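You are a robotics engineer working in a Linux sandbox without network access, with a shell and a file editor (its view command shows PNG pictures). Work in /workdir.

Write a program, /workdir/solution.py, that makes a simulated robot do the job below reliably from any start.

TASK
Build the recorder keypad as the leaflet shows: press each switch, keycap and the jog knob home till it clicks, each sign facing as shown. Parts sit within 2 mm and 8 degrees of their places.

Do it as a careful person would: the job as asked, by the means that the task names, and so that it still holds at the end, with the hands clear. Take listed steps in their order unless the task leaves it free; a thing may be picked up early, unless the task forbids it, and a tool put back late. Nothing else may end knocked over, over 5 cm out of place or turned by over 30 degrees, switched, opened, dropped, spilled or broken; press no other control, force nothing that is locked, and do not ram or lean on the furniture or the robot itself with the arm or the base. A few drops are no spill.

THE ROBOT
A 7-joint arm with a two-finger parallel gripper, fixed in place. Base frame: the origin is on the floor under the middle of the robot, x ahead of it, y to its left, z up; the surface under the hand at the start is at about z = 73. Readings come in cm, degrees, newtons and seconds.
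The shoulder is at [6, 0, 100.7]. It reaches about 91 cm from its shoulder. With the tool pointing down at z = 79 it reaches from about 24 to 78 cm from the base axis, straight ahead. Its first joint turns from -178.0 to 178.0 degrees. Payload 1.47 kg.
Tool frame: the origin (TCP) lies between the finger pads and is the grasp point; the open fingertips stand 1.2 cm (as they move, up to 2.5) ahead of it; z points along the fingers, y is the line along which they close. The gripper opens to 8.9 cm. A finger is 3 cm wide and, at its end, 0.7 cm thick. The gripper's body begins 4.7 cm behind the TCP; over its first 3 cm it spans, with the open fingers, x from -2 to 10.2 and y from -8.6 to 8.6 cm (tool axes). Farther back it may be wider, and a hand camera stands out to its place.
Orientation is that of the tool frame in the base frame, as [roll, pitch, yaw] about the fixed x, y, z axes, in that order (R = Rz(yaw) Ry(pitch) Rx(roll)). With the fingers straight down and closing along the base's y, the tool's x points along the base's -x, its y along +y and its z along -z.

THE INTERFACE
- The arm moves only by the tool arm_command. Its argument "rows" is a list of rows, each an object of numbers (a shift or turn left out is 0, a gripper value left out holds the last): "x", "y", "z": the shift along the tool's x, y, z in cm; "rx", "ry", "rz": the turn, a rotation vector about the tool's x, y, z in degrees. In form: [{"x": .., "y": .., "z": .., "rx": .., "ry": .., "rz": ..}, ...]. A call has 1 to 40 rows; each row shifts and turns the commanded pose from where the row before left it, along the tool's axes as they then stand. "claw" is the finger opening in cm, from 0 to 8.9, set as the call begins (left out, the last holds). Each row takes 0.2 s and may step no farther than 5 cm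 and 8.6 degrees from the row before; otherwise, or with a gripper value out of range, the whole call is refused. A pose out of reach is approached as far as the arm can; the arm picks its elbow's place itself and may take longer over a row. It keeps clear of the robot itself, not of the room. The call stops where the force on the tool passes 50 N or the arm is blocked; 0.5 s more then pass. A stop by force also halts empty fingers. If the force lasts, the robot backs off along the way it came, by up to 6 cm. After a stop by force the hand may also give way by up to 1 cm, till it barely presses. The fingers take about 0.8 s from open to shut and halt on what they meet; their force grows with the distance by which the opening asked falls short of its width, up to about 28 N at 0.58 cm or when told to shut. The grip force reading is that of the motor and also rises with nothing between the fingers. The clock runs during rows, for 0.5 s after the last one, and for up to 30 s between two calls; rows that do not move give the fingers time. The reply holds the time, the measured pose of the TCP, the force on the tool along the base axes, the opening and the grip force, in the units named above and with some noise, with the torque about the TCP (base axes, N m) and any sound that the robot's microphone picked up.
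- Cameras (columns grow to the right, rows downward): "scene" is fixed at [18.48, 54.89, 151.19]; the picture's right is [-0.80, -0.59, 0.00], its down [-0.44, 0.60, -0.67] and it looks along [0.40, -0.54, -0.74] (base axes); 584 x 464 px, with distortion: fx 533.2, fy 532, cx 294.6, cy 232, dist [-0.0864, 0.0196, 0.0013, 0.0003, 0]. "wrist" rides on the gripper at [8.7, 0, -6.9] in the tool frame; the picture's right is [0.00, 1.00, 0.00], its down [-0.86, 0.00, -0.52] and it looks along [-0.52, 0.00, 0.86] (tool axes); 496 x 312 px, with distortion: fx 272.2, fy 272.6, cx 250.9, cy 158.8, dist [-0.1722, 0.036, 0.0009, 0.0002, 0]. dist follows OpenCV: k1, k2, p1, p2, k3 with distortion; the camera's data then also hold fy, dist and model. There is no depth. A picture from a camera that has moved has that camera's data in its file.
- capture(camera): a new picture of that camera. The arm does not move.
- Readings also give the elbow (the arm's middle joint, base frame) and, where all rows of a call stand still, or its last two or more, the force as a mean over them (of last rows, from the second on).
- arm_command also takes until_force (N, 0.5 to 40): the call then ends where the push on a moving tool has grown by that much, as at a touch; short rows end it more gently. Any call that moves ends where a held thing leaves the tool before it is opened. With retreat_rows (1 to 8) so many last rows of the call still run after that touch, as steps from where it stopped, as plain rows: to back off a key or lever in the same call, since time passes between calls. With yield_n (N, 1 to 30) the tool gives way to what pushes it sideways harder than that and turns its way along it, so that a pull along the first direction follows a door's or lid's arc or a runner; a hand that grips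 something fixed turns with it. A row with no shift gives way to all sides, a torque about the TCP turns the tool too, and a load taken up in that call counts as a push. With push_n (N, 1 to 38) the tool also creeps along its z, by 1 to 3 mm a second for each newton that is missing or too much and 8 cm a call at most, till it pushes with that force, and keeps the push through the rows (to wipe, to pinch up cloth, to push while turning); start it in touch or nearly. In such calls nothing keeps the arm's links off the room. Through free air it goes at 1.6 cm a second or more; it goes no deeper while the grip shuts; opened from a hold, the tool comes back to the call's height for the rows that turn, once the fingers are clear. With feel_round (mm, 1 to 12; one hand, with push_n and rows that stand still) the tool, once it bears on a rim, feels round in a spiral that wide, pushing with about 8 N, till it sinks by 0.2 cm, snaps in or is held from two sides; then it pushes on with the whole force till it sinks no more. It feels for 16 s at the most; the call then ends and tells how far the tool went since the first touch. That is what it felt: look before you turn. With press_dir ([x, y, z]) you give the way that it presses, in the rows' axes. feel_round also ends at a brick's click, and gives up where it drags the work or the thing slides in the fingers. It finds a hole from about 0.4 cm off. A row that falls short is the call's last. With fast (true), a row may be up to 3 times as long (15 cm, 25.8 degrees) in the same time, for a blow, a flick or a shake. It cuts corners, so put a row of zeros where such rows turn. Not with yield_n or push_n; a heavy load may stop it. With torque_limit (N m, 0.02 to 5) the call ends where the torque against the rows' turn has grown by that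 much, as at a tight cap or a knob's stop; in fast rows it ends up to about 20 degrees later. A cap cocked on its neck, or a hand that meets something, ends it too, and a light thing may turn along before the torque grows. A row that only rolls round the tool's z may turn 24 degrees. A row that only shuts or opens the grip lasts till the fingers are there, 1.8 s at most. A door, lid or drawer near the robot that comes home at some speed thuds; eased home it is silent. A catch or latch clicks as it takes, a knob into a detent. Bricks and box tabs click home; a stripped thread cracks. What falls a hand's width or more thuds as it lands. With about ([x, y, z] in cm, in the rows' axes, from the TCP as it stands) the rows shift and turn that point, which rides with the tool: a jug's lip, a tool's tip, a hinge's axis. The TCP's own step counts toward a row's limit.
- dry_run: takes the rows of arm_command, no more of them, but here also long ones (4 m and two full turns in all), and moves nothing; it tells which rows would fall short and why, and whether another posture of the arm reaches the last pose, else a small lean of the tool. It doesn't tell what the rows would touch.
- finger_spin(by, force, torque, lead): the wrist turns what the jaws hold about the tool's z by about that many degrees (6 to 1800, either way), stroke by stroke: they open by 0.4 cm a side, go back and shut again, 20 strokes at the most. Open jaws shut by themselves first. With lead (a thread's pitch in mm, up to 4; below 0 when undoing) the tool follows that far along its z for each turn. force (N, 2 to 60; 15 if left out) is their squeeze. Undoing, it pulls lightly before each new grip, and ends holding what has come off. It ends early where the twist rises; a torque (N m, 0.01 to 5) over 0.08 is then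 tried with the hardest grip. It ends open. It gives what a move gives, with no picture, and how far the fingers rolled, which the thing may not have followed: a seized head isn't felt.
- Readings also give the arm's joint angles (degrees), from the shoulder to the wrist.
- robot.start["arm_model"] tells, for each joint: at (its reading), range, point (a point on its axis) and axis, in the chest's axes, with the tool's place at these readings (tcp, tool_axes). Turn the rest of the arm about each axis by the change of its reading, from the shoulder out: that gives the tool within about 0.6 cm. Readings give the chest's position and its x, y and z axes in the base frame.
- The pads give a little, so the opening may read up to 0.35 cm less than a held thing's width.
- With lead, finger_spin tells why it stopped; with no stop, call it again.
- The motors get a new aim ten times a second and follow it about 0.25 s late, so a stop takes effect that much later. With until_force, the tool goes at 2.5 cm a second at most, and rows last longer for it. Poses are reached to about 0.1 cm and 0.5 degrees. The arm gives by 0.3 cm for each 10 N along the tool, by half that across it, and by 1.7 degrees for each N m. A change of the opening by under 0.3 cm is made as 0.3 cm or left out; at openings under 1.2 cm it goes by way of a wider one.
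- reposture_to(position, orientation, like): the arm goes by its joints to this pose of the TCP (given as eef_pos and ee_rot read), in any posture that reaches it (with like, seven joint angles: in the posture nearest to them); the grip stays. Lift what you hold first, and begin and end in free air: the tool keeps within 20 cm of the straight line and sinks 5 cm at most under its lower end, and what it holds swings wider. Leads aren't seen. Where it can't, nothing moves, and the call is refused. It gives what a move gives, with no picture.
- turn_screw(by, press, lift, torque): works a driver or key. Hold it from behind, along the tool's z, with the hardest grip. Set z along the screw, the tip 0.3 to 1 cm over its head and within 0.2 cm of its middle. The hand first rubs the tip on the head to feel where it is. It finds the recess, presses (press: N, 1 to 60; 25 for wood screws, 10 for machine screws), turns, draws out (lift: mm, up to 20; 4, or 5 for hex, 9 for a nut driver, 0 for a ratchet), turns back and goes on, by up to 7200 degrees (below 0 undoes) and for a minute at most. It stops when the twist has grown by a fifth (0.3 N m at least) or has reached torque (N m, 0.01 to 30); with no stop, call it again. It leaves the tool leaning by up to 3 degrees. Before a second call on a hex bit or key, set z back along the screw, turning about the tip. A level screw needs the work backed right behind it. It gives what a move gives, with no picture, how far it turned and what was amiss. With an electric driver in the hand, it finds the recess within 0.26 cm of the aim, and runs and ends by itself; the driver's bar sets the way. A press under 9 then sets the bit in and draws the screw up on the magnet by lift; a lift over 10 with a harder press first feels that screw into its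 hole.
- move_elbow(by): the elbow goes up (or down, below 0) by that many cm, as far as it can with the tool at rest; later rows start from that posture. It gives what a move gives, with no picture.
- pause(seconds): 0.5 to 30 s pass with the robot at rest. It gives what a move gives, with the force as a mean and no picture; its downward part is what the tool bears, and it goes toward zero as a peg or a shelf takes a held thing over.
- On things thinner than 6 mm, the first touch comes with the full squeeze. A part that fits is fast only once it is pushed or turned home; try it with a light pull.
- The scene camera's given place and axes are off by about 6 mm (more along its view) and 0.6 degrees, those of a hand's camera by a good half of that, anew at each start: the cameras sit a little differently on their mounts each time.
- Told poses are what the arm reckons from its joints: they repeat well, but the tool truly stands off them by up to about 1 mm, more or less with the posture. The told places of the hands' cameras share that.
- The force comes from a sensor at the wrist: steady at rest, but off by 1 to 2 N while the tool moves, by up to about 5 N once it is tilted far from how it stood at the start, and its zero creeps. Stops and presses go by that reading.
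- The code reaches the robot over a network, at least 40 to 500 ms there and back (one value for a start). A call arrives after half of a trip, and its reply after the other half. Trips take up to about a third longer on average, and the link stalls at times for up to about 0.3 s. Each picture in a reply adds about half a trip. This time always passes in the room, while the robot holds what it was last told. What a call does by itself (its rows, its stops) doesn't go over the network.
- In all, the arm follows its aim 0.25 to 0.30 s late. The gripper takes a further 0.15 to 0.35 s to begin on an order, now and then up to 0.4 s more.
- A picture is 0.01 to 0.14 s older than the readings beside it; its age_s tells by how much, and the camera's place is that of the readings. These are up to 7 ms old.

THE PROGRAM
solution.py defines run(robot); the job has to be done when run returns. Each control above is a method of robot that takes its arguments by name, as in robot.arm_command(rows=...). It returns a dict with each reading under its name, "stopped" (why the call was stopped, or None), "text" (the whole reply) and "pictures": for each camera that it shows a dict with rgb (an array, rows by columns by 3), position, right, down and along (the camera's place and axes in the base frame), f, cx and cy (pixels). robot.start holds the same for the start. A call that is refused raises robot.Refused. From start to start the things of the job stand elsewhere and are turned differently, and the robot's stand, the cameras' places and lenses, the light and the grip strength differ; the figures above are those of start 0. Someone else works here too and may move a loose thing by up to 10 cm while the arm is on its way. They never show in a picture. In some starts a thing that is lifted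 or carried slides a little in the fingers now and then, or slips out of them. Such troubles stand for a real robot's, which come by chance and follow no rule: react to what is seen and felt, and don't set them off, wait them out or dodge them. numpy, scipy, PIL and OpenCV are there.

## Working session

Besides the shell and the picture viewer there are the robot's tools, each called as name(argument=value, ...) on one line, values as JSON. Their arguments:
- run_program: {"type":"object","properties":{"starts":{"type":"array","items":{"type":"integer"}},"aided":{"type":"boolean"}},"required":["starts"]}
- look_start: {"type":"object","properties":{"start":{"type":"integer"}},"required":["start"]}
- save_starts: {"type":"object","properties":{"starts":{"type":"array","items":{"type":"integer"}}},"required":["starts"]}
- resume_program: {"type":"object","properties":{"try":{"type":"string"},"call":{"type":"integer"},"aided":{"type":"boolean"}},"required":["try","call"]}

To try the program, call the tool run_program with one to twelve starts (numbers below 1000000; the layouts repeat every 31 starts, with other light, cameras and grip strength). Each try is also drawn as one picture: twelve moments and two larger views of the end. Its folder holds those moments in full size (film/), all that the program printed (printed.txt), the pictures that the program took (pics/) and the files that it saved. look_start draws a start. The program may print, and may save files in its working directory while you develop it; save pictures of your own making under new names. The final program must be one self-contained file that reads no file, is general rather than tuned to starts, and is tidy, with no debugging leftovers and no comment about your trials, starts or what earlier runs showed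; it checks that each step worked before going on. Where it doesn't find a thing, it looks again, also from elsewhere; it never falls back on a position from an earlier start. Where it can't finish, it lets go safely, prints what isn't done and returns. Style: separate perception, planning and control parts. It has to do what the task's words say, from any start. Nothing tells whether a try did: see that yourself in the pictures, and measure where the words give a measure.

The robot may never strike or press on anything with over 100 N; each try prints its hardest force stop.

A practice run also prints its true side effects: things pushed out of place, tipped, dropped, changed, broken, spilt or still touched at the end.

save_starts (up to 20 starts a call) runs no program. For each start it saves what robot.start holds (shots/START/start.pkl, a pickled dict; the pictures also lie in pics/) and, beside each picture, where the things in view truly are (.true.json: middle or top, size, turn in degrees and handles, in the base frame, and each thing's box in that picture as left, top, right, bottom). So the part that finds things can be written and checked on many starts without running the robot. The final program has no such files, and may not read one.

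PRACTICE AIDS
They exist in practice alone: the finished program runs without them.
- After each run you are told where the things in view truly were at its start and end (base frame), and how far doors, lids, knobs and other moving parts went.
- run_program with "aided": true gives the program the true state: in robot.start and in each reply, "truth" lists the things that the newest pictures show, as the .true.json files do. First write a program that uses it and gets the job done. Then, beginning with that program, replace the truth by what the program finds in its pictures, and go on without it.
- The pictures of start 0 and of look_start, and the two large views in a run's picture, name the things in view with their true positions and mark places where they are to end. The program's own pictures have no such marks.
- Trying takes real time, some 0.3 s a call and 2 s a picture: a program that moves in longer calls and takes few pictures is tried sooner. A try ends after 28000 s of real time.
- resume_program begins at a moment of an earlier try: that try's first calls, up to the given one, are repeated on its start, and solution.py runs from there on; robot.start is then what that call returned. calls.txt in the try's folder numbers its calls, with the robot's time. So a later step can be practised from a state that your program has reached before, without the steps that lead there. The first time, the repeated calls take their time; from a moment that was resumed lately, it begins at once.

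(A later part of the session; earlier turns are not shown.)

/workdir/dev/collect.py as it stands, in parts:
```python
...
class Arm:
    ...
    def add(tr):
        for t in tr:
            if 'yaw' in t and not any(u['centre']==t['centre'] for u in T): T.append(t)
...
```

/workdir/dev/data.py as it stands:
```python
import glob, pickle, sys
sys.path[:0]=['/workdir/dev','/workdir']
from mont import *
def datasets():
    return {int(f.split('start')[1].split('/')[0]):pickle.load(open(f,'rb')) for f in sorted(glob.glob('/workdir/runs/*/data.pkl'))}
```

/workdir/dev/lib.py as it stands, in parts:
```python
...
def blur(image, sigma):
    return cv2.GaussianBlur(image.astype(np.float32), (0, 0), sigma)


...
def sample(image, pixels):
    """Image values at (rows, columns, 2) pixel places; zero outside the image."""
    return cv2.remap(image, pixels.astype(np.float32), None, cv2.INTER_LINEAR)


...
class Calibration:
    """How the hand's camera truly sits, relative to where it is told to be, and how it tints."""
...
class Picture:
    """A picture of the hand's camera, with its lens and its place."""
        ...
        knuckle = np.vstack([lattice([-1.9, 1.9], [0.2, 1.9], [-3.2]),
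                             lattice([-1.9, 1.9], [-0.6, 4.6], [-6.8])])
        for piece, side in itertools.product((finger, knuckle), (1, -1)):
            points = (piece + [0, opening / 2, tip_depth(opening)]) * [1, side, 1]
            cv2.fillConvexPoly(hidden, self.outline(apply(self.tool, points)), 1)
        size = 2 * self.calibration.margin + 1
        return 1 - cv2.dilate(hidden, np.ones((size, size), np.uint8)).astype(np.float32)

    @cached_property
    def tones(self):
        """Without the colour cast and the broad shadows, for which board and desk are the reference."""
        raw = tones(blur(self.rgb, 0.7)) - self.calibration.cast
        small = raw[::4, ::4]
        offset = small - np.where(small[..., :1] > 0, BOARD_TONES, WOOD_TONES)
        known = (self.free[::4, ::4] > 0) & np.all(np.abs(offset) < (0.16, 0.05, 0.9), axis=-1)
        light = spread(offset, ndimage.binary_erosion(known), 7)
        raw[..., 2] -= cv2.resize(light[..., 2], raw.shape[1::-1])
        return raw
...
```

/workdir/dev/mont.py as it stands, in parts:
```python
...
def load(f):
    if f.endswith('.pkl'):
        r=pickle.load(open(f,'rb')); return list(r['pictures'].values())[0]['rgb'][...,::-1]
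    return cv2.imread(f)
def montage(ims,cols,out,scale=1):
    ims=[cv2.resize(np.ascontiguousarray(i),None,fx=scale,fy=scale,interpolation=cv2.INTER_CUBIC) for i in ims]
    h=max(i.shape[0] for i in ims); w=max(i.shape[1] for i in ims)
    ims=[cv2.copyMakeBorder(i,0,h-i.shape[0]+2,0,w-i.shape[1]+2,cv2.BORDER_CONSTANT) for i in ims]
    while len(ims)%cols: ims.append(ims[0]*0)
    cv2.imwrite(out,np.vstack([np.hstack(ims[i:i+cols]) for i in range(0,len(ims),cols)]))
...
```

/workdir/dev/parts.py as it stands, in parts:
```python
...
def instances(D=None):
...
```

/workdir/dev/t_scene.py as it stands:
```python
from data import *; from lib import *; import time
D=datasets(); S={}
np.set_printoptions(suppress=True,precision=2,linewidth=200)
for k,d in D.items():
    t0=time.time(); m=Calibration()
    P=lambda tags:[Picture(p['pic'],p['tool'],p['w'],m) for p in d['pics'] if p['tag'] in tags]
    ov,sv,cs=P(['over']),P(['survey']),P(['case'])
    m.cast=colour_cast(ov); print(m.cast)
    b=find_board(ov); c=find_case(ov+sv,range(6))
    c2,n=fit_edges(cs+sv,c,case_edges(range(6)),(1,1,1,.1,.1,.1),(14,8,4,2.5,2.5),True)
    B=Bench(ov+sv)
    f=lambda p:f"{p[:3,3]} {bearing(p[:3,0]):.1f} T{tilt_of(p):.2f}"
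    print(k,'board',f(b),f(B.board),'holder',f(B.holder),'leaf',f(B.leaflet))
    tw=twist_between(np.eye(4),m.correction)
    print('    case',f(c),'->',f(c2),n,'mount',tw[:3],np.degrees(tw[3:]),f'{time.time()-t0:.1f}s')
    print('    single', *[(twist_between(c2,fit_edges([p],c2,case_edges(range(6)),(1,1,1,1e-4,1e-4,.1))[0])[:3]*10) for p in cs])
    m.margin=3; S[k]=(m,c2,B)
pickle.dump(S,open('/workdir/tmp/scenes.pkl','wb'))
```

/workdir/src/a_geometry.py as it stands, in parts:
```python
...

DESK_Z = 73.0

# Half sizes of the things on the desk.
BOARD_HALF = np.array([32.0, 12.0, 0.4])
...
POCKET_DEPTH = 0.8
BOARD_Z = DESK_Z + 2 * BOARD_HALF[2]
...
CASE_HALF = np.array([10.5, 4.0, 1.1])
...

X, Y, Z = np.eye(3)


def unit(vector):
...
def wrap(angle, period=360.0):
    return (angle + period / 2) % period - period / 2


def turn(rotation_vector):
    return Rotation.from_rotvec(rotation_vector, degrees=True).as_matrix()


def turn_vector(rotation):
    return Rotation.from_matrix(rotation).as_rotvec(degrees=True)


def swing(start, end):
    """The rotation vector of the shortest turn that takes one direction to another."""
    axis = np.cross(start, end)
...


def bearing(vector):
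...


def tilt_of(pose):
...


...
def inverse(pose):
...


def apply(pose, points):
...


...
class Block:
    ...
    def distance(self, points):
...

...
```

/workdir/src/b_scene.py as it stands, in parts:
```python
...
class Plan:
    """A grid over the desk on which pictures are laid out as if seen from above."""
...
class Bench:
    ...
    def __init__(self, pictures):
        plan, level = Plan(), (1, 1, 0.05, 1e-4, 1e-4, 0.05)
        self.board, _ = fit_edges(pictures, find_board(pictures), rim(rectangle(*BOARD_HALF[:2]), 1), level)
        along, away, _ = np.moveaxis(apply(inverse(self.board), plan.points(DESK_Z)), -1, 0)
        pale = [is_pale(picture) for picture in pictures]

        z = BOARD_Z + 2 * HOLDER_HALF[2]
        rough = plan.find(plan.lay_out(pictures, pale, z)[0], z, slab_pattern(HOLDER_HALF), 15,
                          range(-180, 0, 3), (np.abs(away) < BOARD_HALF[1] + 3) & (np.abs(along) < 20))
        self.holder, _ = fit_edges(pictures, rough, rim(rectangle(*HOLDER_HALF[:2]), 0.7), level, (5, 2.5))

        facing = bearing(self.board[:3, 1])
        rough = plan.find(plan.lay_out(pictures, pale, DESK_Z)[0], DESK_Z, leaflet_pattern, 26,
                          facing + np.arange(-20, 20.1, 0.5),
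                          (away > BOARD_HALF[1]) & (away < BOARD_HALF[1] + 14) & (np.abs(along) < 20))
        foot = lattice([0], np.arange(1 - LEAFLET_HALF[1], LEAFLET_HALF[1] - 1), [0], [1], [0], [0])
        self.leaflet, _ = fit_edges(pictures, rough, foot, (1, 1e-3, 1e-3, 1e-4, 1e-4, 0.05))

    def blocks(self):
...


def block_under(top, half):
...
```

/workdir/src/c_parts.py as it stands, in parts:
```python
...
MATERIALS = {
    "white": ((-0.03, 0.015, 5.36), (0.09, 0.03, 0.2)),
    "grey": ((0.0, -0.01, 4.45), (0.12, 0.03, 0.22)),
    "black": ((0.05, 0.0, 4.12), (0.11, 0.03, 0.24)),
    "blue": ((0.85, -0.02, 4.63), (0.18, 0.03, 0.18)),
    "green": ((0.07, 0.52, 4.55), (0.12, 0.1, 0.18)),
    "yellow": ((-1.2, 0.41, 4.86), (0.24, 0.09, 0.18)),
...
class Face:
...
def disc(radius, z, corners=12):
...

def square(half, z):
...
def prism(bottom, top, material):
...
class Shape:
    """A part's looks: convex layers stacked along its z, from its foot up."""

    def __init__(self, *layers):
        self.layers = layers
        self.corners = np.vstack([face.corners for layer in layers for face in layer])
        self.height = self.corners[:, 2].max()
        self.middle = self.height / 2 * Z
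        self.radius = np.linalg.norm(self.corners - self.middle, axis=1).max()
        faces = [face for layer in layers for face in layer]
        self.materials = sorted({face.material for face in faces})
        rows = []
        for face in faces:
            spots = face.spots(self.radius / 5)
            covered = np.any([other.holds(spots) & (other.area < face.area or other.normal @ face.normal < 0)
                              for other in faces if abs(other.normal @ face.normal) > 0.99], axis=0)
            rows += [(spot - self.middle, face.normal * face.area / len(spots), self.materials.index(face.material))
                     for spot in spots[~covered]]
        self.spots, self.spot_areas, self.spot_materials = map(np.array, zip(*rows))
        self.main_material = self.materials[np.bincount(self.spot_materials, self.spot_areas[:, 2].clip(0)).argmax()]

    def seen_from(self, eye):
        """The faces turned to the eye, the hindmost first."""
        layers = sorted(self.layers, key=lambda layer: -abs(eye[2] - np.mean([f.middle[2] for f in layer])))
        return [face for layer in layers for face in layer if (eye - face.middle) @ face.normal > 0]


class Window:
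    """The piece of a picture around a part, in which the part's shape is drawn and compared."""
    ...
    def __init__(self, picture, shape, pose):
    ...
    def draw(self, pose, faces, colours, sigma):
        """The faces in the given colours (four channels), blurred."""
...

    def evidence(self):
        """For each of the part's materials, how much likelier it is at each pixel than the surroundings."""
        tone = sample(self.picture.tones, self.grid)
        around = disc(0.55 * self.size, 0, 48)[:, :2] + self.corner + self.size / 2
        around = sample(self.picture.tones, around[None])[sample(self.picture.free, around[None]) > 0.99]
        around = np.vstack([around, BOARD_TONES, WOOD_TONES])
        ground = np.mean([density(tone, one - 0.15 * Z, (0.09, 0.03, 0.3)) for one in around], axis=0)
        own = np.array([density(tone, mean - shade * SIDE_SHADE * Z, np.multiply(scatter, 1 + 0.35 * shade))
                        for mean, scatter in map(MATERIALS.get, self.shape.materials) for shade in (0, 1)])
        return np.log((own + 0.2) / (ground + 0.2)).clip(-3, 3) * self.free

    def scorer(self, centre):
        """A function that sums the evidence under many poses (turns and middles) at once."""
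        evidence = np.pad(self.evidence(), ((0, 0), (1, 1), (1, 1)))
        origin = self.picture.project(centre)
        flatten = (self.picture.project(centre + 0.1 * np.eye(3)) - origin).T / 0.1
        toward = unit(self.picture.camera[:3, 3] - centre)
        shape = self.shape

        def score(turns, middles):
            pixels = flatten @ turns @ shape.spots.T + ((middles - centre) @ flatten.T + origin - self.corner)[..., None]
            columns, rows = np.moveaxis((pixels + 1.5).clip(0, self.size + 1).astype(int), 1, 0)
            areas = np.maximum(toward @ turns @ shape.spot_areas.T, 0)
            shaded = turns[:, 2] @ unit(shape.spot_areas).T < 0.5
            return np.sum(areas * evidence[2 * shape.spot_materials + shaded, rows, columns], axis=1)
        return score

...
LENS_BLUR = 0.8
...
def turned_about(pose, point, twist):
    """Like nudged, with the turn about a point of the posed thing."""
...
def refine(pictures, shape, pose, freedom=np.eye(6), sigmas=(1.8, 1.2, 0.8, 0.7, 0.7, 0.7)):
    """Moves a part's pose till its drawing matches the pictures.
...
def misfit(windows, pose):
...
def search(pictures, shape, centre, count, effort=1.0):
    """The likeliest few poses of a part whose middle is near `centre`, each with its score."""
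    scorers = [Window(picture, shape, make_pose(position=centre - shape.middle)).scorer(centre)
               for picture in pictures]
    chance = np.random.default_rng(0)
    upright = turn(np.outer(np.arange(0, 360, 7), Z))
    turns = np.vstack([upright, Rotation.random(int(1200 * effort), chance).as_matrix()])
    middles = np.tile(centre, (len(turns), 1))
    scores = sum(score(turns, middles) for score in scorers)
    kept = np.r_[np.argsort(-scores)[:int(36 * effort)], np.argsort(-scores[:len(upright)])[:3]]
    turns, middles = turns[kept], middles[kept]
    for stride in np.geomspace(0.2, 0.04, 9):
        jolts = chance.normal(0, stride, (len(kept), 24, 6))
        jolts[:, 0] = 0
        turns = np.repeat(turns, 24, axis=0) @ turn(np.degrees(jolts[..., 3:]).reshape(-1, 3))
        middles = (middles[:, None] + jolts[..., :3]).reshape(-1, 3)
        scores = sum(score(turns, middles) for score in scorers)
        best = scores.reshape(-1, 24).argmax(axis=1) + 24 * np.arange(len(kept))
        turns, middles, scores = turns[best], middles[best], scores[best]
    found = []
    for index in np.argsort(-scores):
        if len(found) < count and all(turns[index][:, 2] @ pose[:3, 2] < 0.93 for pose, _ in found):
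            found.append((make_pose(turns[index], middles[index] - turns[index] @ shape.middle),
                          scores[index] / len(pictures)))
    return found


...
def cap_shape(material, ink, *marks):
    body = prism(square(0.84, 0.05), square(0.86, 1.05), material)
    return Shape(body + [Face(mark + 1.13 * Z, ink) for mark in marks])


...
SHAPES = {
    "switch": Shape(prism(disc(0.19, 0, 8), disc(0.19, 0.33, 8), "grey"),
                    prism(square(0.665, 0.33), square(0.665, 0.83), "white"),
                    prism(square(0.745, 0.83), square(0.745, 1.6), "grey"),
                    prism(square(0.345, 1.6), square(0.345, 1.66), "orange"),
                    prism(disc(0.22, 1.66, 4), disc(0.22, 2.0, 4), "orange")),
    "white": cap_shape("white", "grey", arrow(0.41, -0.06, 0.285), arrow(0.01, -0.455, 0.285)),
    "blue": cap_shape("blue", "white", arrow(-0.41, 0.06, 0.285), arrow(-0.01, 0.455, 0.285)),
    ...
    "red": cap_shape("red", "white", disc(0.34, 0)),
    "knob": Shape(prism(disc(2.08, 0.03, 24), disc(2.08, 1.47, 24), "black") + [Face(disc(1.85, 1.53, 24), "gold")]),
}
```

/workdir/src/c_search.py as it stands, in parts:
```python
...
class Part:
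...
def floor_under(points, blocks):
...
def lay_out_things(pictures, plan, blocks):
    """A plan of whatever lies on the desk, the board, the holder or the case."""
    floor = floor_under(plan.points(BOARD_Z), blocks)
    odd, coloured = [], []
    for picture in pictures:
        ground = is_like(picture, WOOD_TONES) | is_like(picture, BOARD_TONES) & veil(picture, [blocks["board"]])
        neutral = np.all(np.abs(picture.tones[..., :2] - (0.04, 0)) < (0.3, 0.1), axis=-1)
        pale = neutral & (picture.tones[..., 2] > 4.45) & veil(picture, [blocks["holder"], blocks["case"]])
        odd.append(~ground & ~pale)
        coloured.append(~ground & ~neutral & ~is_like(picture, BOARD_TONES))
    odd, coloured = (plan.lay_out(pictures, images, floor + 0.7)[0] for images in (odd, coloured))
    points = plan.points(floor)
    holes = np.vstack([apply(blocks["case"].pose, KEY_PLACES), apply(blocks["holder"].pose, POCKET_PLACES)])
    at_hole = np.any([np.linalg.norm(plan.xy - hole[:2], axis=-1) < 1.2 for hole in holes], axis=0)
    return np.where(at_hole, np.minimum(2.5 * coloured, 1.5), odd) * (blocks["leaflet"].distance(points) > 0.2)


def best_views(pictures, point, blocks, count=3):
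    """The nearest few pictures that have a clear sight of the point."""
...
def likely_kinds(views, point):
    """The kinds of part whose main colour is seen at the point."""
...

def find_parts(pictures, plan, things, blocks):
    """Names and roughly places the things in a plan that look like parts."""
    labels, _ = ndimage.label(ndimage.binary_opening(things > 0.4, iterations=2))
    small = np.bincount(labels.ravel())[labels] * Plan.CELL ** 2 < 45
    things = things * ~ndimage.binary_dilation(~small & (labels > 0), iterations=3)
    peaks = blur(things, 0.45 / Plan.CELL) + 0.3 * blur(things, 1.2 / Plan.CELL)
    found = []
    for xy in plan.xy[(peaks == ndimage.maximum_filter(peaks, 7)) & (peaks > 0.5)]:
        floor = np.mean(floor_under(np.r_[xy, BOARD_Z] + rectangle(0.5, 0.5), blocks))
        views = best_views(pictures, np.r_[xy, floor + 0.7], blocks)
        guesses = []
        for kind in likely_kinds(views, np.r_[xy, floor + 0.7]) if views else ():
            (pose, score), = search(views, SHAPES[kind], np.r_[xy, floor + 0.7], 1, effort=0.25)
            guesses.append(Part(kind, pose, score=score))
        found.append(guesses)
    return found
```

```bash
cd /workdir; python3 - <<'E'
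s=open('/workdir/src/c_parts.py').read()
s=s.replace('''    def evidence(self):''','''    @cached_property
    def evidence(self):''').replace("np.pad(self.evidence(),","np.pad(self.evidence,")
s=s.replace('''        return np.log((own + 0.2) / (ground + 0.2)).clip(-3, 3) * self.free''','''        glare = self.rgb[..., 0] > 248
        return np.log((own + 0.2) / (ground + 0.2)).clip(np.where(glare, 0.5, -3), 3) * self.free

    def overflow(self, pose):
        """The evidence for the part's main colour just outside its outline, where there should be none."""
        faces = self.faces(pose)
        outside = self.draw(pose, faces, np.full((len(faces), 4), 255), LENS_BLUR)[..., 0] < 128
        gap = ndimage.distance_transform_edt(outside) / self.scale
        index = 2 * self.shape.materials.index(self.shape.main_material)
        sure = ndimage.binary_opening(self.evidence[index] > 2, iterations=2)
        return 3 * np.sum(sure & (gap > 0.1) & (gap < 0.9)) / self.scale ** 2''')
s=s.replace('''    def __init__(self, *layers):
        self.layers = layers
''','''    def __init__(self, layers, rests, flips=(0,), quarters=(0,)):
        self.layers = layers
        self.rests = np.array([turn(yaw * Z) @ turn(tilt * Y) @ Z for tilt in rests for yaw in QUARTERS])
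        self.lookalikes = [np.r_[0, 0, 0, np.radians(turn_vector(turn(flip * X) @ turn(yaw * Z)))]
                           for flip in flips for yaw in quarters]
''')
s=s.replace('''"""A part's looks: convex layers stacked along its z, from its foot up."""''','''"""A part's looks: convex layers stacked along its z, from its foot up.

    `rests` are the tilts at which it lies still; `flips` and `quarters` keep its outline but not its looks.
    """''')
s=s.replace('''    return Shape(body + [Face(mark + 1.13 * Z, ink) for mark in marks])''','''    return Shape([body + [Face(mark + 1.13 * Z, ink) for mark in marks]], (0, 90, 180), (0, 180), QUARTERS)''')
i=s.index('    "switch": Shape('); j=s.index('    "white": cap_shape')
s=s[:i]+'''    "switch": Shape([prism(disc(0.19, 0, 8), disc(0.19, 0.33, 8), "grey"),
                     prism(square(0.665, 0.33), square(0.665, 0.83), "white"),
                     prism(square(0.745, 0.83), square(0.745, 1.6), "grey"),
                     prism(square(0.345, 1.6), square(0.345, 1.66), "orange"),
                     prism(disc(0.22, 1.66, 4), disc(0.22, 2.0, 4), "orange")], (0, 30, 90, 150)),
'''+s[j:]
s=s.replace('''Shape(prism(disc(2.08, 0.03, 24), disc(2.08, 1.47, 24), "black") + [Face(disc(1.85, 1.53, 24), "gold")]),''','''Shape([prism(disc(2.08, 0.03, 24), disc(2.08, 1.47, 24), "black") + [Face(disc(1.83, 1.53, 24), "gold")]],
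                  (0, 180), (0, 180)),''')
s=s.replace('"grey": ((0.0, -0.01, 4.45), (0.12, 0.03, 0.22))','"grey": ((0.02, -0.015, 4.42), (0.11, 0.03, 0.22))').replace('"white": ((-0.03, 0.015, 5.36), (0.09, 0.03, 0.2))','"white": ((0.0, 0.01, 5.33), (0.08, 0.03, 0.19))').replace('"black": ((0.05, 0.0, 4.12), (0.11, 0.03, 0.24))','"black": ((0.08, -0.01, 4.06), (0.11, 0.03, 0.24))').replace('(0.85, -0.02, 4.63)','(0.88, -0.03, 4.6)').replace('(0.07, 0.52, 4.55)','(0.1, 0.52, 4.5)')
open('/workdir/src/c_parts.py','w').write(s)
s=open('/workdir/src/a_geometry.py').read()
s=s.replace("X, Y, Z = np.eye(3)\n","X, Y, Z = np.eye(3)\nQUARTERS = (0, 90, 180, 270)\n").replace("DESK_Z = 73.0\n","DESK_Z = 73.0\nDESK_HALF_WIDTH = 46.0\n")
open('/workdir/src/a_geometry.py','w').write(s)
s=open('/workdir/src/c_search.py').read()
i=s.index('def find_parts')
s=s[:i]+'''def guess_parts(views, point):
    """What may lie at the point: a rough pose and a score for each kind that has the colours seen there."""
    guesses = []
    for kind in likely_kinds(views, point) if views else ():
        (pose, score), = search(views, SHAPES[kind], point, 1, effort=0.3)
        if score > LEAST_SCORE:
            overflow = np.mean([Window(view, SHAPES[kind], pose).overflow(pose) for view in views])
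            guesses.append(Part(kind, pose, score=score - 3 * overflow))
    return [part for part in guesses if part.score > LEAST_SCORE]


LEAST_SCORE = 0.5


def find_parts(pictures, plan, things, blocks):
    """Guesses for all things in a plan, the best first."""
    things = things * ndimage.binary_opening(things > 0.3, np.ones((3, 3)))
    peaks = blur(things, 0.45 / Plan.CELL) + 0.3 * blur(things, 1.2 / Plan.CELL)
    guesses = []
    for xy in plan.xy[(peaks == ndimage.maximum_filter(peaks, 7)) & (peaks > 0.5)]:
        point = np.r_[xy, 0.7 + np.mean(floor_under(np.r_[xy, BOARD_Z] + square(0.5, 0), blocks))]
        guesses += guess_parts(best_views(pictures, point, blocks), point)
    return sorted(guesses, key=lambda part: -part.score)


def level_freedom(pose):
    """The twists that shift a part or turn it about the vertical."""
    return np.vstack([np.eye(6)[:3], np.r_[0, 0, 0, pose[2, :3]]])


def is_on_floor(shape, pose, blocks):
    corners = apply(pose, shape.corners)
    floor = floor_under(apply(pose, shape.middle), blocks)
    floors = [floor, floor - POCKET_DEPTH] if floor > BOARD_Z + 0.5 else [floor]
    return np.min(np.abs(corners[:, 2].min() - 0.05 - np.array(floors))) < 0.22


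def locate(pictures, kind, centre, blocks):
    """The exact pose of a part from close pictures; one that rests on a level surface is preferred."""
    shape = SHAPES[kind]
    found = search(pictures, shape, centre, 3)
    windows = [Window(picture, shape, found[0][0]) for picture in pictures]

    def best_lookalike(pose):
        return min((turned_about(pose, shape.middle, twist) for twist in shape.lookalikes),
                   key=lambda other: misfit(windows, other))

    options = []
    for rough, score in found:
        free = refine(pictures, shape, best_lookalike(rough))
        options.append((1.15 * misfit(windows, free) + 100, Part(kind, free, False, score)))
        for up in shape.rests[shape.rests @ free[2, :3] > np.cos(np.radians(22))]:
            pose = turned_about(free, shape.middle, np.r_[0, 0, 0, np.radians(swing(up, free[2, :3]))])
            pose = refine(pictures, shape, pose, level_freedom(pose), (1.5, 1.0, 0.7))
            if is_on_floor(shape, pose, blocks):
                pose = best_lookalike(pose)
                pose = refine(pictures, shape, pose, level_freedom(pose), (0.8, 0.7, 0.7))
                options.append((misfit(windows, pose), Part(kind, pose, True, score)))
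    return min(options, key=lambda option: option[0])[1]


'''
s=s.replace('''    return np.where(at_hole, np.minimum(2.5 * coloured, 1.5), odd) * (blocks["leaflet"].distance(points) > 0.2)''','''    along = apply(inverse(blocks["board"].pose), points)[..., 0]
    on_desk = (np.abs(along) < DESK_HALF_WIDTH - 1.5) & (blocks["leaflet"].distance(points) > 0.2)
    return np.where(at_hole, np.minimum(4 * blur(coloured, 1), 1), odd) * on_desk''')
open('/workdir/src/c_search.py','w').write(s)
s=open('/workdir/src/c_parts.py').read()
s=s.replace("""        if len(found) < count and all(turns[index][:, 2] @ pose[:3, 2] < 0.93 for pose, _ in found):""","""        axes = turn(np.degrees(shape.lookalikes)[:, 3:])[..., 2] @ turns[index].T
        if len(found) < count and all(np.max(axes @ pose[:3, 2]) < 0.95 for pose, _ in found):""")
open('/workdir/src/c_parts.py','w').write(s)
s=open('/workdir/src/b_scene.py').read()
s=s.replace("plan, level = Plan(), (1, 1, 0.05, 1e-4, 1e-4, 0.05)","plan, level = Plan(), (1, 1, 1e-4, 1e-5, 1e-5, 0.05)")
open('/workdir/src/b_scene.py','w').write(s)
E
sh dev/build.sh; (cd dev; python3 t_scene.py >/dev/null)
cat > tmp/v17.py <<'E'
import sys; sys.path[:0]=['/workdir/dev']
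from parts import *
D=datasets(); S=pickle.load(open('tmp/scenes.pkl','rb')); ims=[]
for k,d in D.items():
    t0=time.time(); m=S[k][0]; Ps=[Picture(p['pic'],p['tool'],p['w'],m) for p in d['pics'] if p['tag'] in('survey',)]
    B=dict(S[k][2].blocks(),case=block_under(S[k][1],CASE_HALF)); plan=Plan()
    F=find_parts(Ps,plan,lay_out_things(Ps,plan,B),B)
    T=[t for t in d['truth'] if t['name'] in('key switch','jog knob') or 'keycap' in t['name']]
    print(k,len(F),round(time.time()-t0,1)); hit=set(); good=[];bad=[]
    for g in F:
        c=g.middle
        i=np.argmin([np.linalg.norm(c-t['centre']) for t in T]); e=np.linalg.norm(c-T[i]['centre'])
        if e<1.2 and g.kind in T[i]['name']: hit.add(i); good.append(f'{g.kind[:3]}{g.score:.1f}')
        elif g.score>2.5: bad.append(f"{g.kind[:3]}{g.score:.1f}@{T[i]['name'][:5] if e<2 else c[:2].round()}")
    print('  good',*good); print('  bad',*bad)
    print('  missed',[(t['name'],t['centre']) for i,t in enumerate(T) if i not in hit])
E
cat > tmp/v18.py <<'E'
import sys; sys.path[:0]=['/workdir/dev']
from parts import *
I=instances(); rng=np.random.default_rng(2); S=pickle.load(open('tmp/scenes.pkl','rb')); n=int(sys.argv[1]); tt=[]
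for it in I:
    k=it['start']; B=dict(S[k][2].blocks(),case=block_under(S[k][1],CASE_HALF)); t=it['t']
    t0=time.time(); c=np.array(t['centre']); p=locate(it['pics'][:n],it['kind'],c+rng.normal(0,.2,3),B); tt.append(time.time()-t0)
    per={'switch':90,'black':90,'red':90,'yellow':180,'knob':1}.get(it['kind'],360)
    dy=wrap(bearing(p.pose[:3,0])-t['yaw'],per) if t['tilt']!=90 else 0
    g=guess_parts(it['pics'][:n],p.middle)
    ok=abs(tilt_of(p.pose)-t['tilt'])<2 and abs(dy)<2 and np.linalg.norm(p.middle-c)<.2 and g and max(g,key=lambda x:x.score).kind==it['kind']
    if not ok: print(k,it['kind'],f"T{t['tilt']}>{tilt_of(p.pose):.0f} dy{dy:.0f}",p.resting,(p.middle-c)*10,f'{p.score:.1f}',*[f'{x.kind}{x.score:.1f}' for x in g])
print(np.mean(tt),np.max(tt))
E
export OMP_NUM_THREADS=1 OPENBLAS_NUM_THREADS=1; (python3 tmp/v17.py; python3 tmp/v18.py 2) > tmp/o1 2>&1 & python3 tmp/v18.py 3; wait; cat tmp/o1
```

```text
37 yellow T23>31 dy-83 False [0.1  0.4  1.25] 9.7 yellow9.3
42 white T41>134 dy-179 False [0.32 1.49 0.51] 8.8 white9.1
46 white T31>36 dy-179 False [ 0.06  0.21 -0.56] 9.9 white9.8
48 white T32>35 dy-0 False [-0.15  0.38  1.53] 10.6 switch5.6 white10.0
48 switch T30>30 dy-2 True [0.59 0.38 0.41] 5.5 switch5.7 black3.3
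1.148185244473544 2.3967795372009277
17 32 4.2
  good kno28.4 bla9.4 whi9.3 yel8.9 gre8.9 red8.9 blu8.7 swi6.2 swi5.6 swi5.0 swi5.0 swi4.8 swi4.0
  bad swi6.8@black whi5.1@key s gre4.9@[73. 39.] gre4.5@[77. 39.] red3.8@[86. 39.] bla3.8@key s bla3.8@key s blu3.3@[ 85. -14.] red3.2@[81. 39.] blu2.7@[ 81. -15.] bla2.5@key s
  missed []
19 22 3.1
  good kno30.8 whi9.9 yel9.1 red8.6 gre8.4 swi6.2 swi5.5 swi4.9 swi4.4 swi4.1 swi4.0
  bad blu4.5@[ 81. -24.] bla4.4@key s bla4.3@key s blu4.0@[ 86. -24.] bla3.5@key s bla2.8@key s
  missed [('blue keycap', [46.8, 27.7, 73.9]), ('black keycap', [46.6, 23.4, 73.9])]
37 31 4.8
  good kno11.2 kno10.9 whi10.7 gre9.9 yel9.8 blu9.2 bla9.1 red8.2 swi5.5 swi5.4 swi4.5 swi4.5 swi4.4 swi4.2
  bad swi6.7@black gre5.5@[73. 44.] gre4.5@[77. 44.] blu4.3@[82. -9.] yel4.1@jog k red3.9@[86. 44.] bla3.7@key s bla3.6@key s red3.5@[82. 44.] bla3.5@key s whi3.0@key s
  missed []
42 32 4.8
  good kno31.9 gre9.6 red9.2 bla9.1 yel8.7 blu8.1 whi7.9 swi5.0 swi4.4 swi4.4 swi4.3 swi4.3 swi3.1
  bad swi6.6@black whi5.5@key s red5.0@[82. 39.] gre4.6@[73. 39.] gre3.9@[77. 39.] bla3.7@key s red3.6@[86. 39.] whi3.5@key s kno3.5@[ 91. -15.] bla3.4@key s blu3.4@[ 81. -14.] bla3.3@key s bla3.1@key s blu2.9@[ 86. -14.]
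  missed []
43 30 4.7
  good kno15.3 whi10.8 red8.8 yel8.8 bla8.7 gre8.3 blu6.1 swi5.3 swi5.1 swi4.7 swi4.6 swi4.1 swi3.7
  bad swi6.4@black blu4.2@[ 86. -44.] blu4.0@[ 81. -44.] gre4.0@[77.  9.] red3.8@[86.  9.] bla3.7@key s red3.6@[81.  9.] bla3.5@key s bla3.1@key s gre3.0@[73.  9.] whi2.8@key s yel2.7@[ 90. -44.]
  missed []
46 32 3.2
  good kno10.5 whi10.2 blu9.7 bla9.6 yel9.6 gre9.5 red9.0 swi5.8 swi5.4 swi5.2 swi4.8 swi4.7 swi4.6
  bad swi6.9@black gre5.5@[78. 39.] gre4.6@[82. 39.] bla4.2@key s bla3.7@key s blu3.6@[ 86. -14.] red3.6@[87. 39.] bla3.5@key s bla3.2@key s red3.1@[91. 39.] bla3.0@key s blu2.9@[ 91. -14.] kno2.7@[ 78. -15.]
  missed []
48 32 4.2
  good kno29.6 bla9.6 yel9.0 gre9.0 red9.0 whi8.9 blu8.6 swi5.9 swi5.2 swi5.1 swi5.0 swi4.5 swi3.6
  bad swi6.8@black whi5.6@key s bla3.8@key s gre3.6@[77. 39.] red3.6@[86. 39.] gre3.5@[73. 39.] bla3.5@key s red3.4@[82. 39.] bla2.8@key s blu2.6@[ 86. -14.]
  missed []
52 31 4.4
  good kno27.8 whi10.7 gre9.9 bla9.3 blu9.2 red9.1 yel8.9 swi6.5 swi5.2 swi5.0 swi4.8 swi3.8
  bad swi6.8@black gre5.6@[73. 39.] whi5.3@key s bla4.5@key s gre4.4@[77. 39.] whi4.2@key s bla4.0@key s red3.5@[85. 39.] whi3.4@key s blu3.4@[ 86. -14.] red3.3@[82. 39.]
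  missed [('key switch', [74.9, 6.0, 73.9])]
53 31 4.6
  good kno11.0 whi10.6 gre10.1 yel9.6 bla9.3 blu9.2 red9.1 swi6.0 swi5.7 swi4.9 swi4.8 swi4.4 swi3.3
  bad swi6.6@black gre5.8@[73. 38.] red3.9@[82. 39.] red3.9@[86. 39.] bla3.6@key s bla3.6@key s gre3.4@[78. 39.] blu3.0@[ 85. -14.] whi2.9@key s
  missed []
61 25 3.2
  good kno20.1 whi10.6 yel10.0 gre9.7 blu9.5 red9.0 swi5.5 swi5.1 swi4.9 swi4.7 swi4.4 swi3.8
  bad swi6.5@white bla5.0@key s yel4.9@jog k bla4.5@key s bla4.5@key s blu3.7@[ 82. -24.] blu3.5@[ 86. -24.] bla2.8@key s
  missed [('black keycap', [47.5, 21.2, 74.1])]
37 yellow T23>29 dy-84 False [ 0.73  0.96 -0.5 ] 9.8 yellow9.1
42 white T41>135 dy-180 False [0.11 1.37 0.78] 8.5 white9.1
42 blue T0>0 dy1 True [0.17 1.02 1.75] 9.7 blue9.3
46 white T31>36 dy95 False [ 0.57  0.19 -1.26] 10.0 white10.0
48 switch T30>30 dy-2 True [0.58 0.27 0.5 ] 5.7 switch5.8 black3.3
0.7533743251453746 1.3885443210601807
```

```bash
cd /workdir; cat > tmp/v19.py <<'E'
import sys; sys.path[:0]=['/workdir/dev']
from parts import *
D=datasets(); I=instances(D); S=pickle.load(open('tmp/scenes.pkl','rb')); ims=[]
for it in I:
    k=it['start']; t=it['t']
    if not(k in(52,61) and it['kind']=='switch' and t['tilt']): continue
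    B=dict(S[k][2].blocks(),case=block_under(S[k][1],CASE_HALF)); c=np.array(t['centre'])
    p=locate(it['pics'],it['kind'],c,B); print(k,c,p.score)
    Ps=[Picture(q['pic'],q['tool'],q['w'],S[k][0]) for q in D[k]['pics'] if q['tag'] in('survey',)]
    for P in it['pics'][:1]+best_views(Ps,c,B)[:1]:
        w=Window(P,SHAPES['switch'],p.pose); tn=sample(P.tones,w.grid)
        for a in (w.rgb[...,::-1],np.dstack([(tn[...,2]-3.5)*100]*3),128+42*np.dstack(w.evidence[::2]),128+42*np.dstack(w.evidence[1::2])): ims.append(cv2.resize(a.clip(0,255).astype(np.uint8),(190,190),interpolation=0))
        print(np.percentile(tn[...,2],[3,97]))
montage(ims,8,'tmp/m.png')
E
python3 tmp/v19.py
```

```text
52 [74.9  6.  73.9] 6.183406466011452
[4.21 5.69]
[4.49 5.45]
52 [76.4 19.8 73.8] 4.837029980691513
[4.26 5.49]
[4.19 5.4 ]
52 [73.7 23.2 73.8] 5.9022063882134
[4.35 5.4 ]
[4.24 5.31]
52 [75.6 32.8 73.9] 5.56310900772553
[4.19 5.35]
[4.07 5.38]
61 [64.7 11.4 74.6] 4.377574247096299
[3.3  5.46]
[3.36 5.3 ]
```

View /workdir/tmp/m.png

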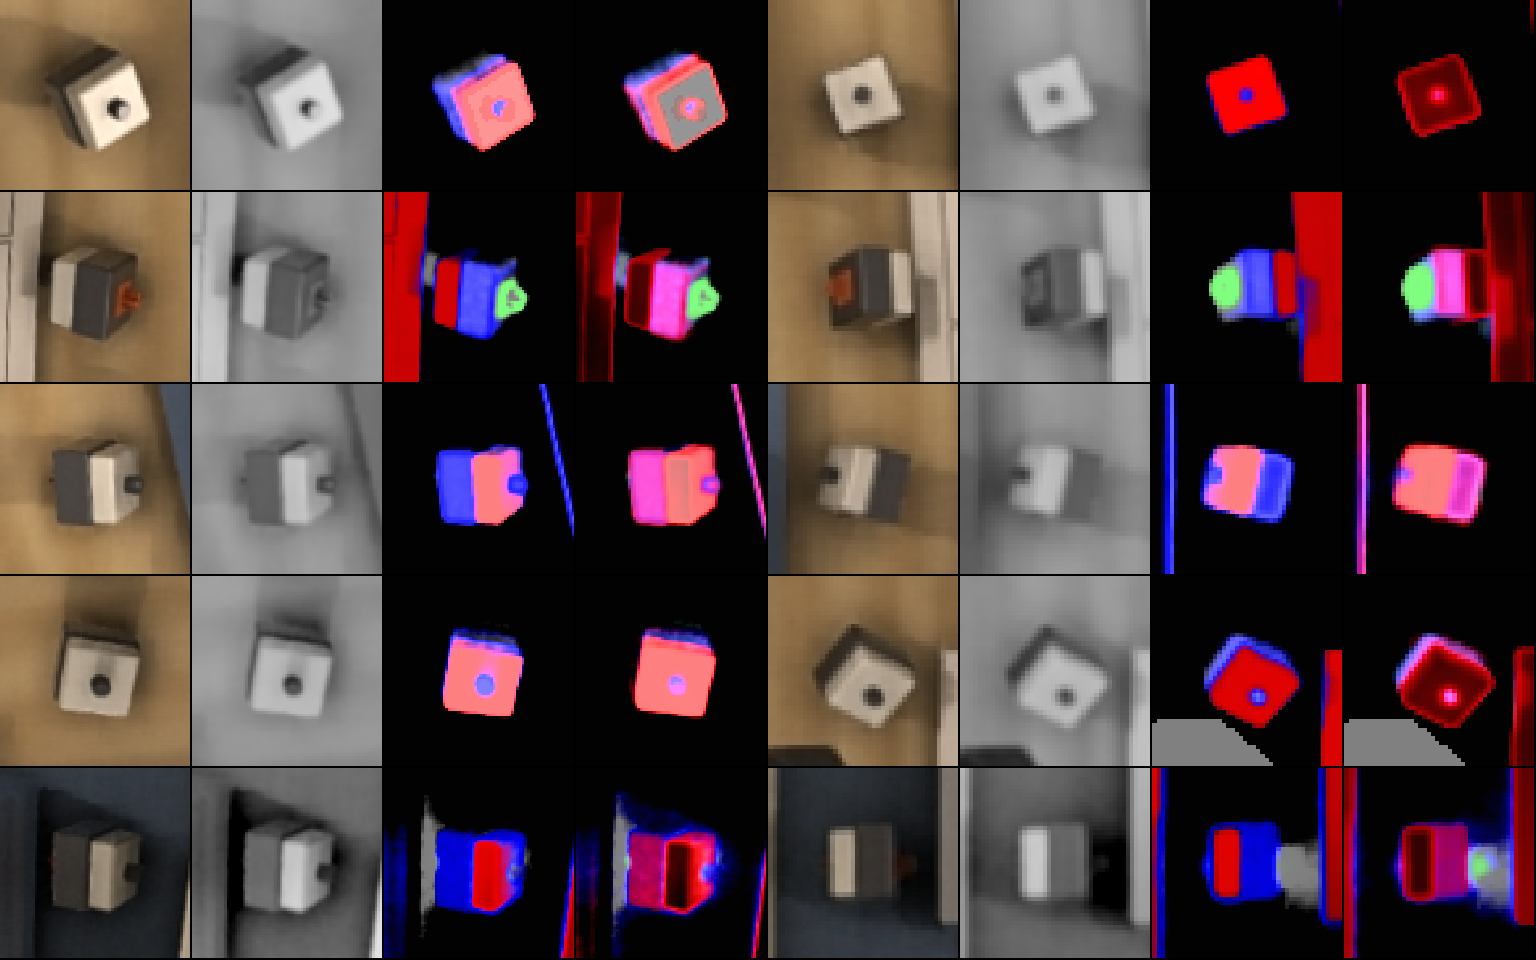

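```bash
cd /workdir
cat dev/base0.py; ls runs/007_start0; head -60 runs/007_start0/printed.txt | cut -c1-220; sed -n 1,40p runs/007_start0/calls.txt | cut -c1-200
```

```text
import pickle, time, os
import numpy as np, cv2
from scipy.spatial.transform import Rotation as Rot

def rot(axis, deg):
    a = np.asarray(axis, float)
    return Rot.from_rotvec(a / np.linalg.norm(a) * np.radians(deg)).as_matrix()
X, Y, Z = np.eye(3)
def down(heading):
    """tool pointing down, camera side (tool x) toward heading"""
    return rot(Z, heading) @ np.diag([1., -1., -1.])

class Kin:
    def __init__(s, start):
        m = start['arm_model']
        s.C = np.array(start['chest axes']).T; s.c = np.array(start['chest position'])
        s.at = np.array(m['at']); s.lo, s.hi = np.array(m['range']).T
        s.pt = np.array(m['point']); s.ax = np.array(m['axis']); s.ax /= np.linalg.norm(s.ax, axis=1)[:, None]
        s.tcp = np.array(m['tcp']); s.R0 = np.array(m['tool_axes']).T
    def fk(s, q):
        R = s.C.copy(); t = s.c.copy(); P = []; A = []
        for i in range(7):
            P.append(R @ s.pt[i] + t); A.append(R @ s.ax[i])
            Ri = cv2.Rodrigues(s.ax[i] * np.radians(q[i] - s.at[i]))[0]
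            t = t + R @ (s.pt[i] - Ri @ s.pt[i]); R = R @ Ri
        return R @ s.tcp + t, R @ s.R0, np.array(P), np.array(A)
    def ik(s, p, R, q):
        q = np.array(q, float)
        for it in range(80):
            p0, R0, P, A = s.fk(q)
            e = np.r_[p - p0, 20 * cv2.Rodrigues(R @ R0.T)[0].ravel()]
            if np.linalg.norm(e) < 0.01: return q
            J = np.vstack([np.cross(A, p0 - P).T, 20 * A.T])
            d = np.degrees(J.T @ np.linalg.solve(J @ J.T + 1.0 * np.eye(6), e))
            q = np.clip(q + d * min(1, 15 / np.abs(d).max()), s.lo, s.hi)
        return None
    def natural(s, p, R):
        a = np.degrees(np.arctan2(p[1], p[0] - 6)); h = np.degrees(np.arctan2(R[1, 0], R[0, 0]))
        q = [a, 40, 0, 85, 0, 55, (a - h + 180) % 360 - 180]
        return s.ik(p, R, np.clip(q, s.lo, s.hi))

class Arm:
    def __init__(s, robot):
        s.r = robot; s.kin = Kin(robot.start); s.note(robot.start); s.n = 0
    def note(s, r):
        s.last = r
        s.p = np.array(r['eef_pos'], float); s.R = Rot.from_euler('xyz', r['ee_rot'], degrees=True).as_matrix()
        s.q = np.array(r['joint angles'])
        return r
    def rows(s, p0, R0, p, R, step=3., turn=6.):
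        rv = Rot.from_matrix(R0.T @ R).as_rotvec(degrees=True)
        n = int(max(1, np.ceil(np.linalg.norm(p - p0) / step), np.ceil(np.linalg.norm(rv) / turn)))
        out = []; Rc = R0
        for i in range(n):
            d = Rc.T @ (p - p0) / n
            out.append(dict(zip(['x', 'y', 'z', 'rx', 'ry', 'rz'], map(float, np.r_[d, rv / n]))))
            Rc = Rc @ Rot.from_rotvec(rv / n, degrees=True).as_matrix()
        return out
    def move(s, p, R=None, step=3., turn=6., **kw):
        R = s.R if R is None else R
        rows = s.rows(s.p, s.R, np.array(p, float), R, step, turn)
        for i in range(0, len(rows), 40):
            r = s.note(s.r.arm_command(rows=rows[i:i + 40], **kw))
            if r['stopped']: break
        return r
    def claw(s, w, n=1):
        return s.note(s.r.arm_command(rows=[{'x': 0}] * n, claw=w))
    def goto(s, p, R):
        p = np.array(p, float)
        q = s.kin.natural(p, R)
        kw = {} if q is None else dict(like=[float(a) for a in q])
        r = s.note(s.r.reposture_to(position=[float(a) for a in p], orientation=[float(a) for a in Rot.from_matrix(R).as_euler('xyz', degrees=True)], **kw))

        return r
    def snap(s, name, cam='wrist'):
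        r = s.r.capture(camera=cam)
        pickle.dump(dict(r), open(f'{name}.pkl', 'wb'))
        return r
    def look(s, target, dist, heading, tilt=0):
        R = down(heading) @ rot(Y, tilt)
        cam = np.array(target) - dist * R @ np.array([-.516, 0, .856])
        return s.goto(cam - R @ np.array([8.7, 0, -6.9]), R)
def brief(tag, r):
    extra=[l[:90] for l in r['text'].split('\n') if l.split(':')[0] not in ('t','eef_pos','ee_rot','ft_force','torque','gripper_width','finger_force','joint angles','elbow','chest position','chest axes',"joints allow a turn about the tool's z of")]
    print(tag, r['t'], r['eef_pos'], r['ee_rot'], 'F', r['ft_force'], 'w', r['gripper_width'], r['finger_force'], extra)
def near(r, p, d=2):
    print('   ',[(t['name'],t['centre'],t['yaw'],t['tilt'],t['foot_top_z']) for t in r['truth'] if 'yaw' in t and (np.linalg.norm(np.array(t['centre'][:2])-p[:2])<d or 'case' in t['name'])])
def settle(a,p,R,n=4,verbose=False):
    p=np.array(p,float)
    for i in range(n):
        a.move(p,R)
        e=a.p-p; er=Rot.from_matrix(a.R@R.T).as_rotvec(degrees=True)
        if verbose: print('   settle',e.round(2),er.round(1))
        if np.abs(e[:2]).max()<.025 and np.abs(er).max()<.25: break
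calls.txt
film
film.png
pics
printed.txt
solution.py
x.pkl
   settle [ 0.1  -0.03  0.02] [ 0.3 -0.1 -0.2]
   settle [0.   0.01 0.09] [ 0.   0.2 -0.1]
close 7.6 [60.79, -5.76, 77.27] [179.8, -0.1, -91.2] F [0.4, -0.4, -0.5] w 1.57 28.1 ['mean force: [0.43, -0.47, -0.39]']
lift 9.1 [60.82, -5.8, 82.94] [-180.0, -0.1, -91.2] F [0.2, -0.4, -0.8] w 1.57 28.0 []
  ax0 -0.24 start [59.43 15.92] end [59.38 15.93 79.08] w 1.57
  ax0 -0.18 start [59.48 15.97] end [59.54 15.91 78.99] w 1.57
  ax0 -0.12 start [59.52 15.94] end [59.53 15.95 79.01] w 1.57
  ax0 -0.06 start [59.52 15.85] end [59.61 15.92 78.74] w 1.57
  ax0 +0.00 start [59.53 15.92] end [59.53 15.92 78.77] w 1.57
  ax0 +0.06 start [59.64 15.89] end [59.61 15.88 79.01] w 1.57
  ax0 +0.12 start [59.68 15.9 ] end [59.69 15.88 79.06] w 1.57
  ax0 +0.18 start [59.74 15.8 ] end [59.77 15.97 79.1 ] w 1.57
  ax0 +0.24 start [59.82 15.89] end [59.86 15.91 79.11] w 1.57
centre [59.57 15.9 ]
  ax1 -0.24 start [59.55 15.68] end [59.6 15.7 79.1] w 1.57
  ax1 -0.18 start [59.58 15.72] end [59.57 15.89 78.98] w 1.57
  ax1 -0.12 start [59.51 15.72] end [59.55 15.72 79.11] w 1.57
  ax1 -0.06 start [59.56 15.78] end [59.57 15.76 79.1 ] w 1.57
  ax1 +0.00 start [59.56 15.92] end [59.58 15.94 78.74] w 1.57
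  ax1 +0.06 start [59.5  15.92] end [59.55 15.9  78.75] w 1.57
  ax1 +0.12 start [59.46 15.99] end [59.62 16.03 79.01] w 1.57
  ax1 +0.18 start [59.56 16.09] end [59.59 16.01 79.02] w 1.57
  ax1 +0.24 start [59.49 16.19] end [59.63 16.19 79.1 ] w 1.57
centre [59.57 15.92]
    [('keypad case', [59.0, 7.3, 75.4], -90.0, 0, [73.8, 77.1]), ('key switch', [59.6, 15.8, 77.2], 0.0, 1, [76.2, 78.2])]
down 154.1 [59.58, 15.9, 78.73] [-179.9, 0.3, -89.9] F [0.4, -0.1, 2.3] w 1.57 28.0 []
open 155.6 [59.57, 15.9, 78.62] [-179.9, 0.3, -90.4] F [0.2, 0.2, -0.3] w 2.96 0.0 ['mean force: [0.16, -0.13, 0.74]']
    [('keypad case', [59.0, 7.3, 75.4], -90.0, 0, [73.8, 77.1]), ('key switch', [59.6, 15.8, 76.3], 0.0, 0, [75.3, 77.3])]
touch 162.0 [59.57, 15.92, 79.72] [-180.0, 0.1, -89.8] F [-0.1, -0.1, -0.1] w 0.0 22.4 ['stopped in row 10: the force on the tool changed by as much as was asked; the commanded po']
push 8 163.9 [59.61, 15.93, 79.66] [-180.0, 0.0, -90.2] F [-1.6, -0.2, 8.7] w 0.0 22.2 ['mean force: [-1.81, -0.42, 6.95]']
push 12 165.8 [59.61, 15.95, 79.64] [-179.7, 0.1, -90.3] F [-1.0, -0.6, 12.2] w 0.0 21.7 ['mean force: [-1.28, -0.53, 11.21]']
push 16 167.8 [59.55, 15.94, 79.57] [-179.6, 0.3, -90.2] F [-0.3, 0.6, 14.5] w 0.0 21.6 ['mean force: [-1.63, -0.46, 14.57]', 'heard: snap']
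{'heard': 'snap'}
after 168.9 [59.56, 15.94, 79.57] [-179.7, 0.3, -90.2] F [-0.2, 0.3, 14.8] w 0.0 21.8 ['mean force: [-0.28, 0.37, 14.71]']
    [('keypad case', [59.0, 7.3, 75.4], -90.0, 0, [73.8, 77.1]), ('key switch', [59.6, 15.9, 76.2], 0.0, 0, [75.2, 77.2])]
   settle [ 0.02 -0.07  0.02] [ 0.  -0.   0.1]
   settle [-0.01 -0.04  0.03] [ 0.  -0.   0.1]
   settle [-0.01 -0.04  0.03] [ 0.  -0.   0.1]
   settle [ 0.    0.09 -0.1 ] [-0.1 -0.  -0.4]
close 179.7 [62.9, -10.0, 76.35] [180.0, 0.0, -83.4] F [0.3, 0.2, -0.2] w 1.79 27.8 ['mean force: [0.22, 0.23, -0.29]']
lift 181.4 [62.9, -10.1, 83.01] [-179.9, -0.1, -82.9] F [0.6, 0.0, 0.1] w 1.79 27.6 []
  ax0 -0.24 start [59.39 15.94] end [59.35 15.92 79.68] w 1.79
  ax0 -0.18 start [59.46 15.96] end [59.32 16.   79.68] w 1.79
  ax0 -0.12 start [59.51 15.98] end [59.41 15.93 79.66] w 1.79
  ax0 -0.06 start [59.5  15.95] end [59.51 15.93 79.67] w 1.79
  ax0 +0.00 start [59.59 15.91] end [59.55 15.93 79.43] w 1.79
  ax0 +0.06 start [59.67 15.9 ] end [59.6  15.93 79.56] w 1.79
  ax0 +0.12 start [59.74 15.91] end [59.74 15.92 79.67] w 1.79
  ax0 +0.18 start [59.77 15.93] end [59.75 15.87 79.67] w 1.79
  ax0 +0.24 start [59.81 15.94] end [59.81 15.91 79.67] w 1.79
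centre [59.55 15.92]
  ax1 -0.24 start [59.53 15.58] end [59.54 15.73 79.67] w 1.79
  ax1 -0.18 start [59.53 15.74] end [59.59 15.7  79.66] w 1.79
  ax1 -0.12 start [59.59 15.76] end [59.59 15.79 79.69] w 1.79
  ax1 -0.06 start [59.57 15.86] end [59.58 15.95 79.43] w 1.79
  ax1 +0.00 start [59.55 15.89] end [59.56 15.95 79.58] w 1.79
  ax1 +0.06 start [59.53 15.95] end [59.54 15.99 79.43] w 1.79
  ax1 +0.12 start [59.51 16.  ] end [59.53 15.99 79.5 ] w 1.79
  ax1 +0.18 start [59.46 16.08] end [59.59 16.01 79.55] w 1.79
  ax1 +0.24 start [59.56 16.16] end [59.57 16.19 79.67] w 1.79
1 1.7 s reposture_to
2 3.8 s arm_command
3 5.0 s arm_command
4 5.9 s arm_command
5 7.6 s arm_command
6 9.1 s arm_command
7 11.4 s arm_command
8 12.5 s arm_command
9 13.5 s arm_command
10 14.4 s arm_command
11 15.3 s arm_command
12 18.5 s arm_command
13 19.4 s arm_command
14 20.3 s arm_command
15 21.2 s arm_command
16 22.2 s arm_command
17 23.1 s arm_command
18 26.5 s arm_command
19 27.4 s arm_command
20 28.3 s arm_command
21 29.2 s arm_command
22 30.1 s arm_command
23 31.2 s arm_command
24 34.5 s arm_command
25 35.4 s arm_command
26 36.4 s arm_command
27 37.4 s arm_command
28 38.4 s arm_command
29 39.3 s arm_command
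30 43.6 s arm_command
31 44.5 s arm_command
32 45.5 s arm_command
33 46.4 s arm_command
34 47.3 s arm_command
35 48.2 s arm_command
36 52.0 s arm_command
37 53.0 s arm_command
38 54.0 s arm_command
39 54.9 s arm_command
40 55.8 s arm_command
```

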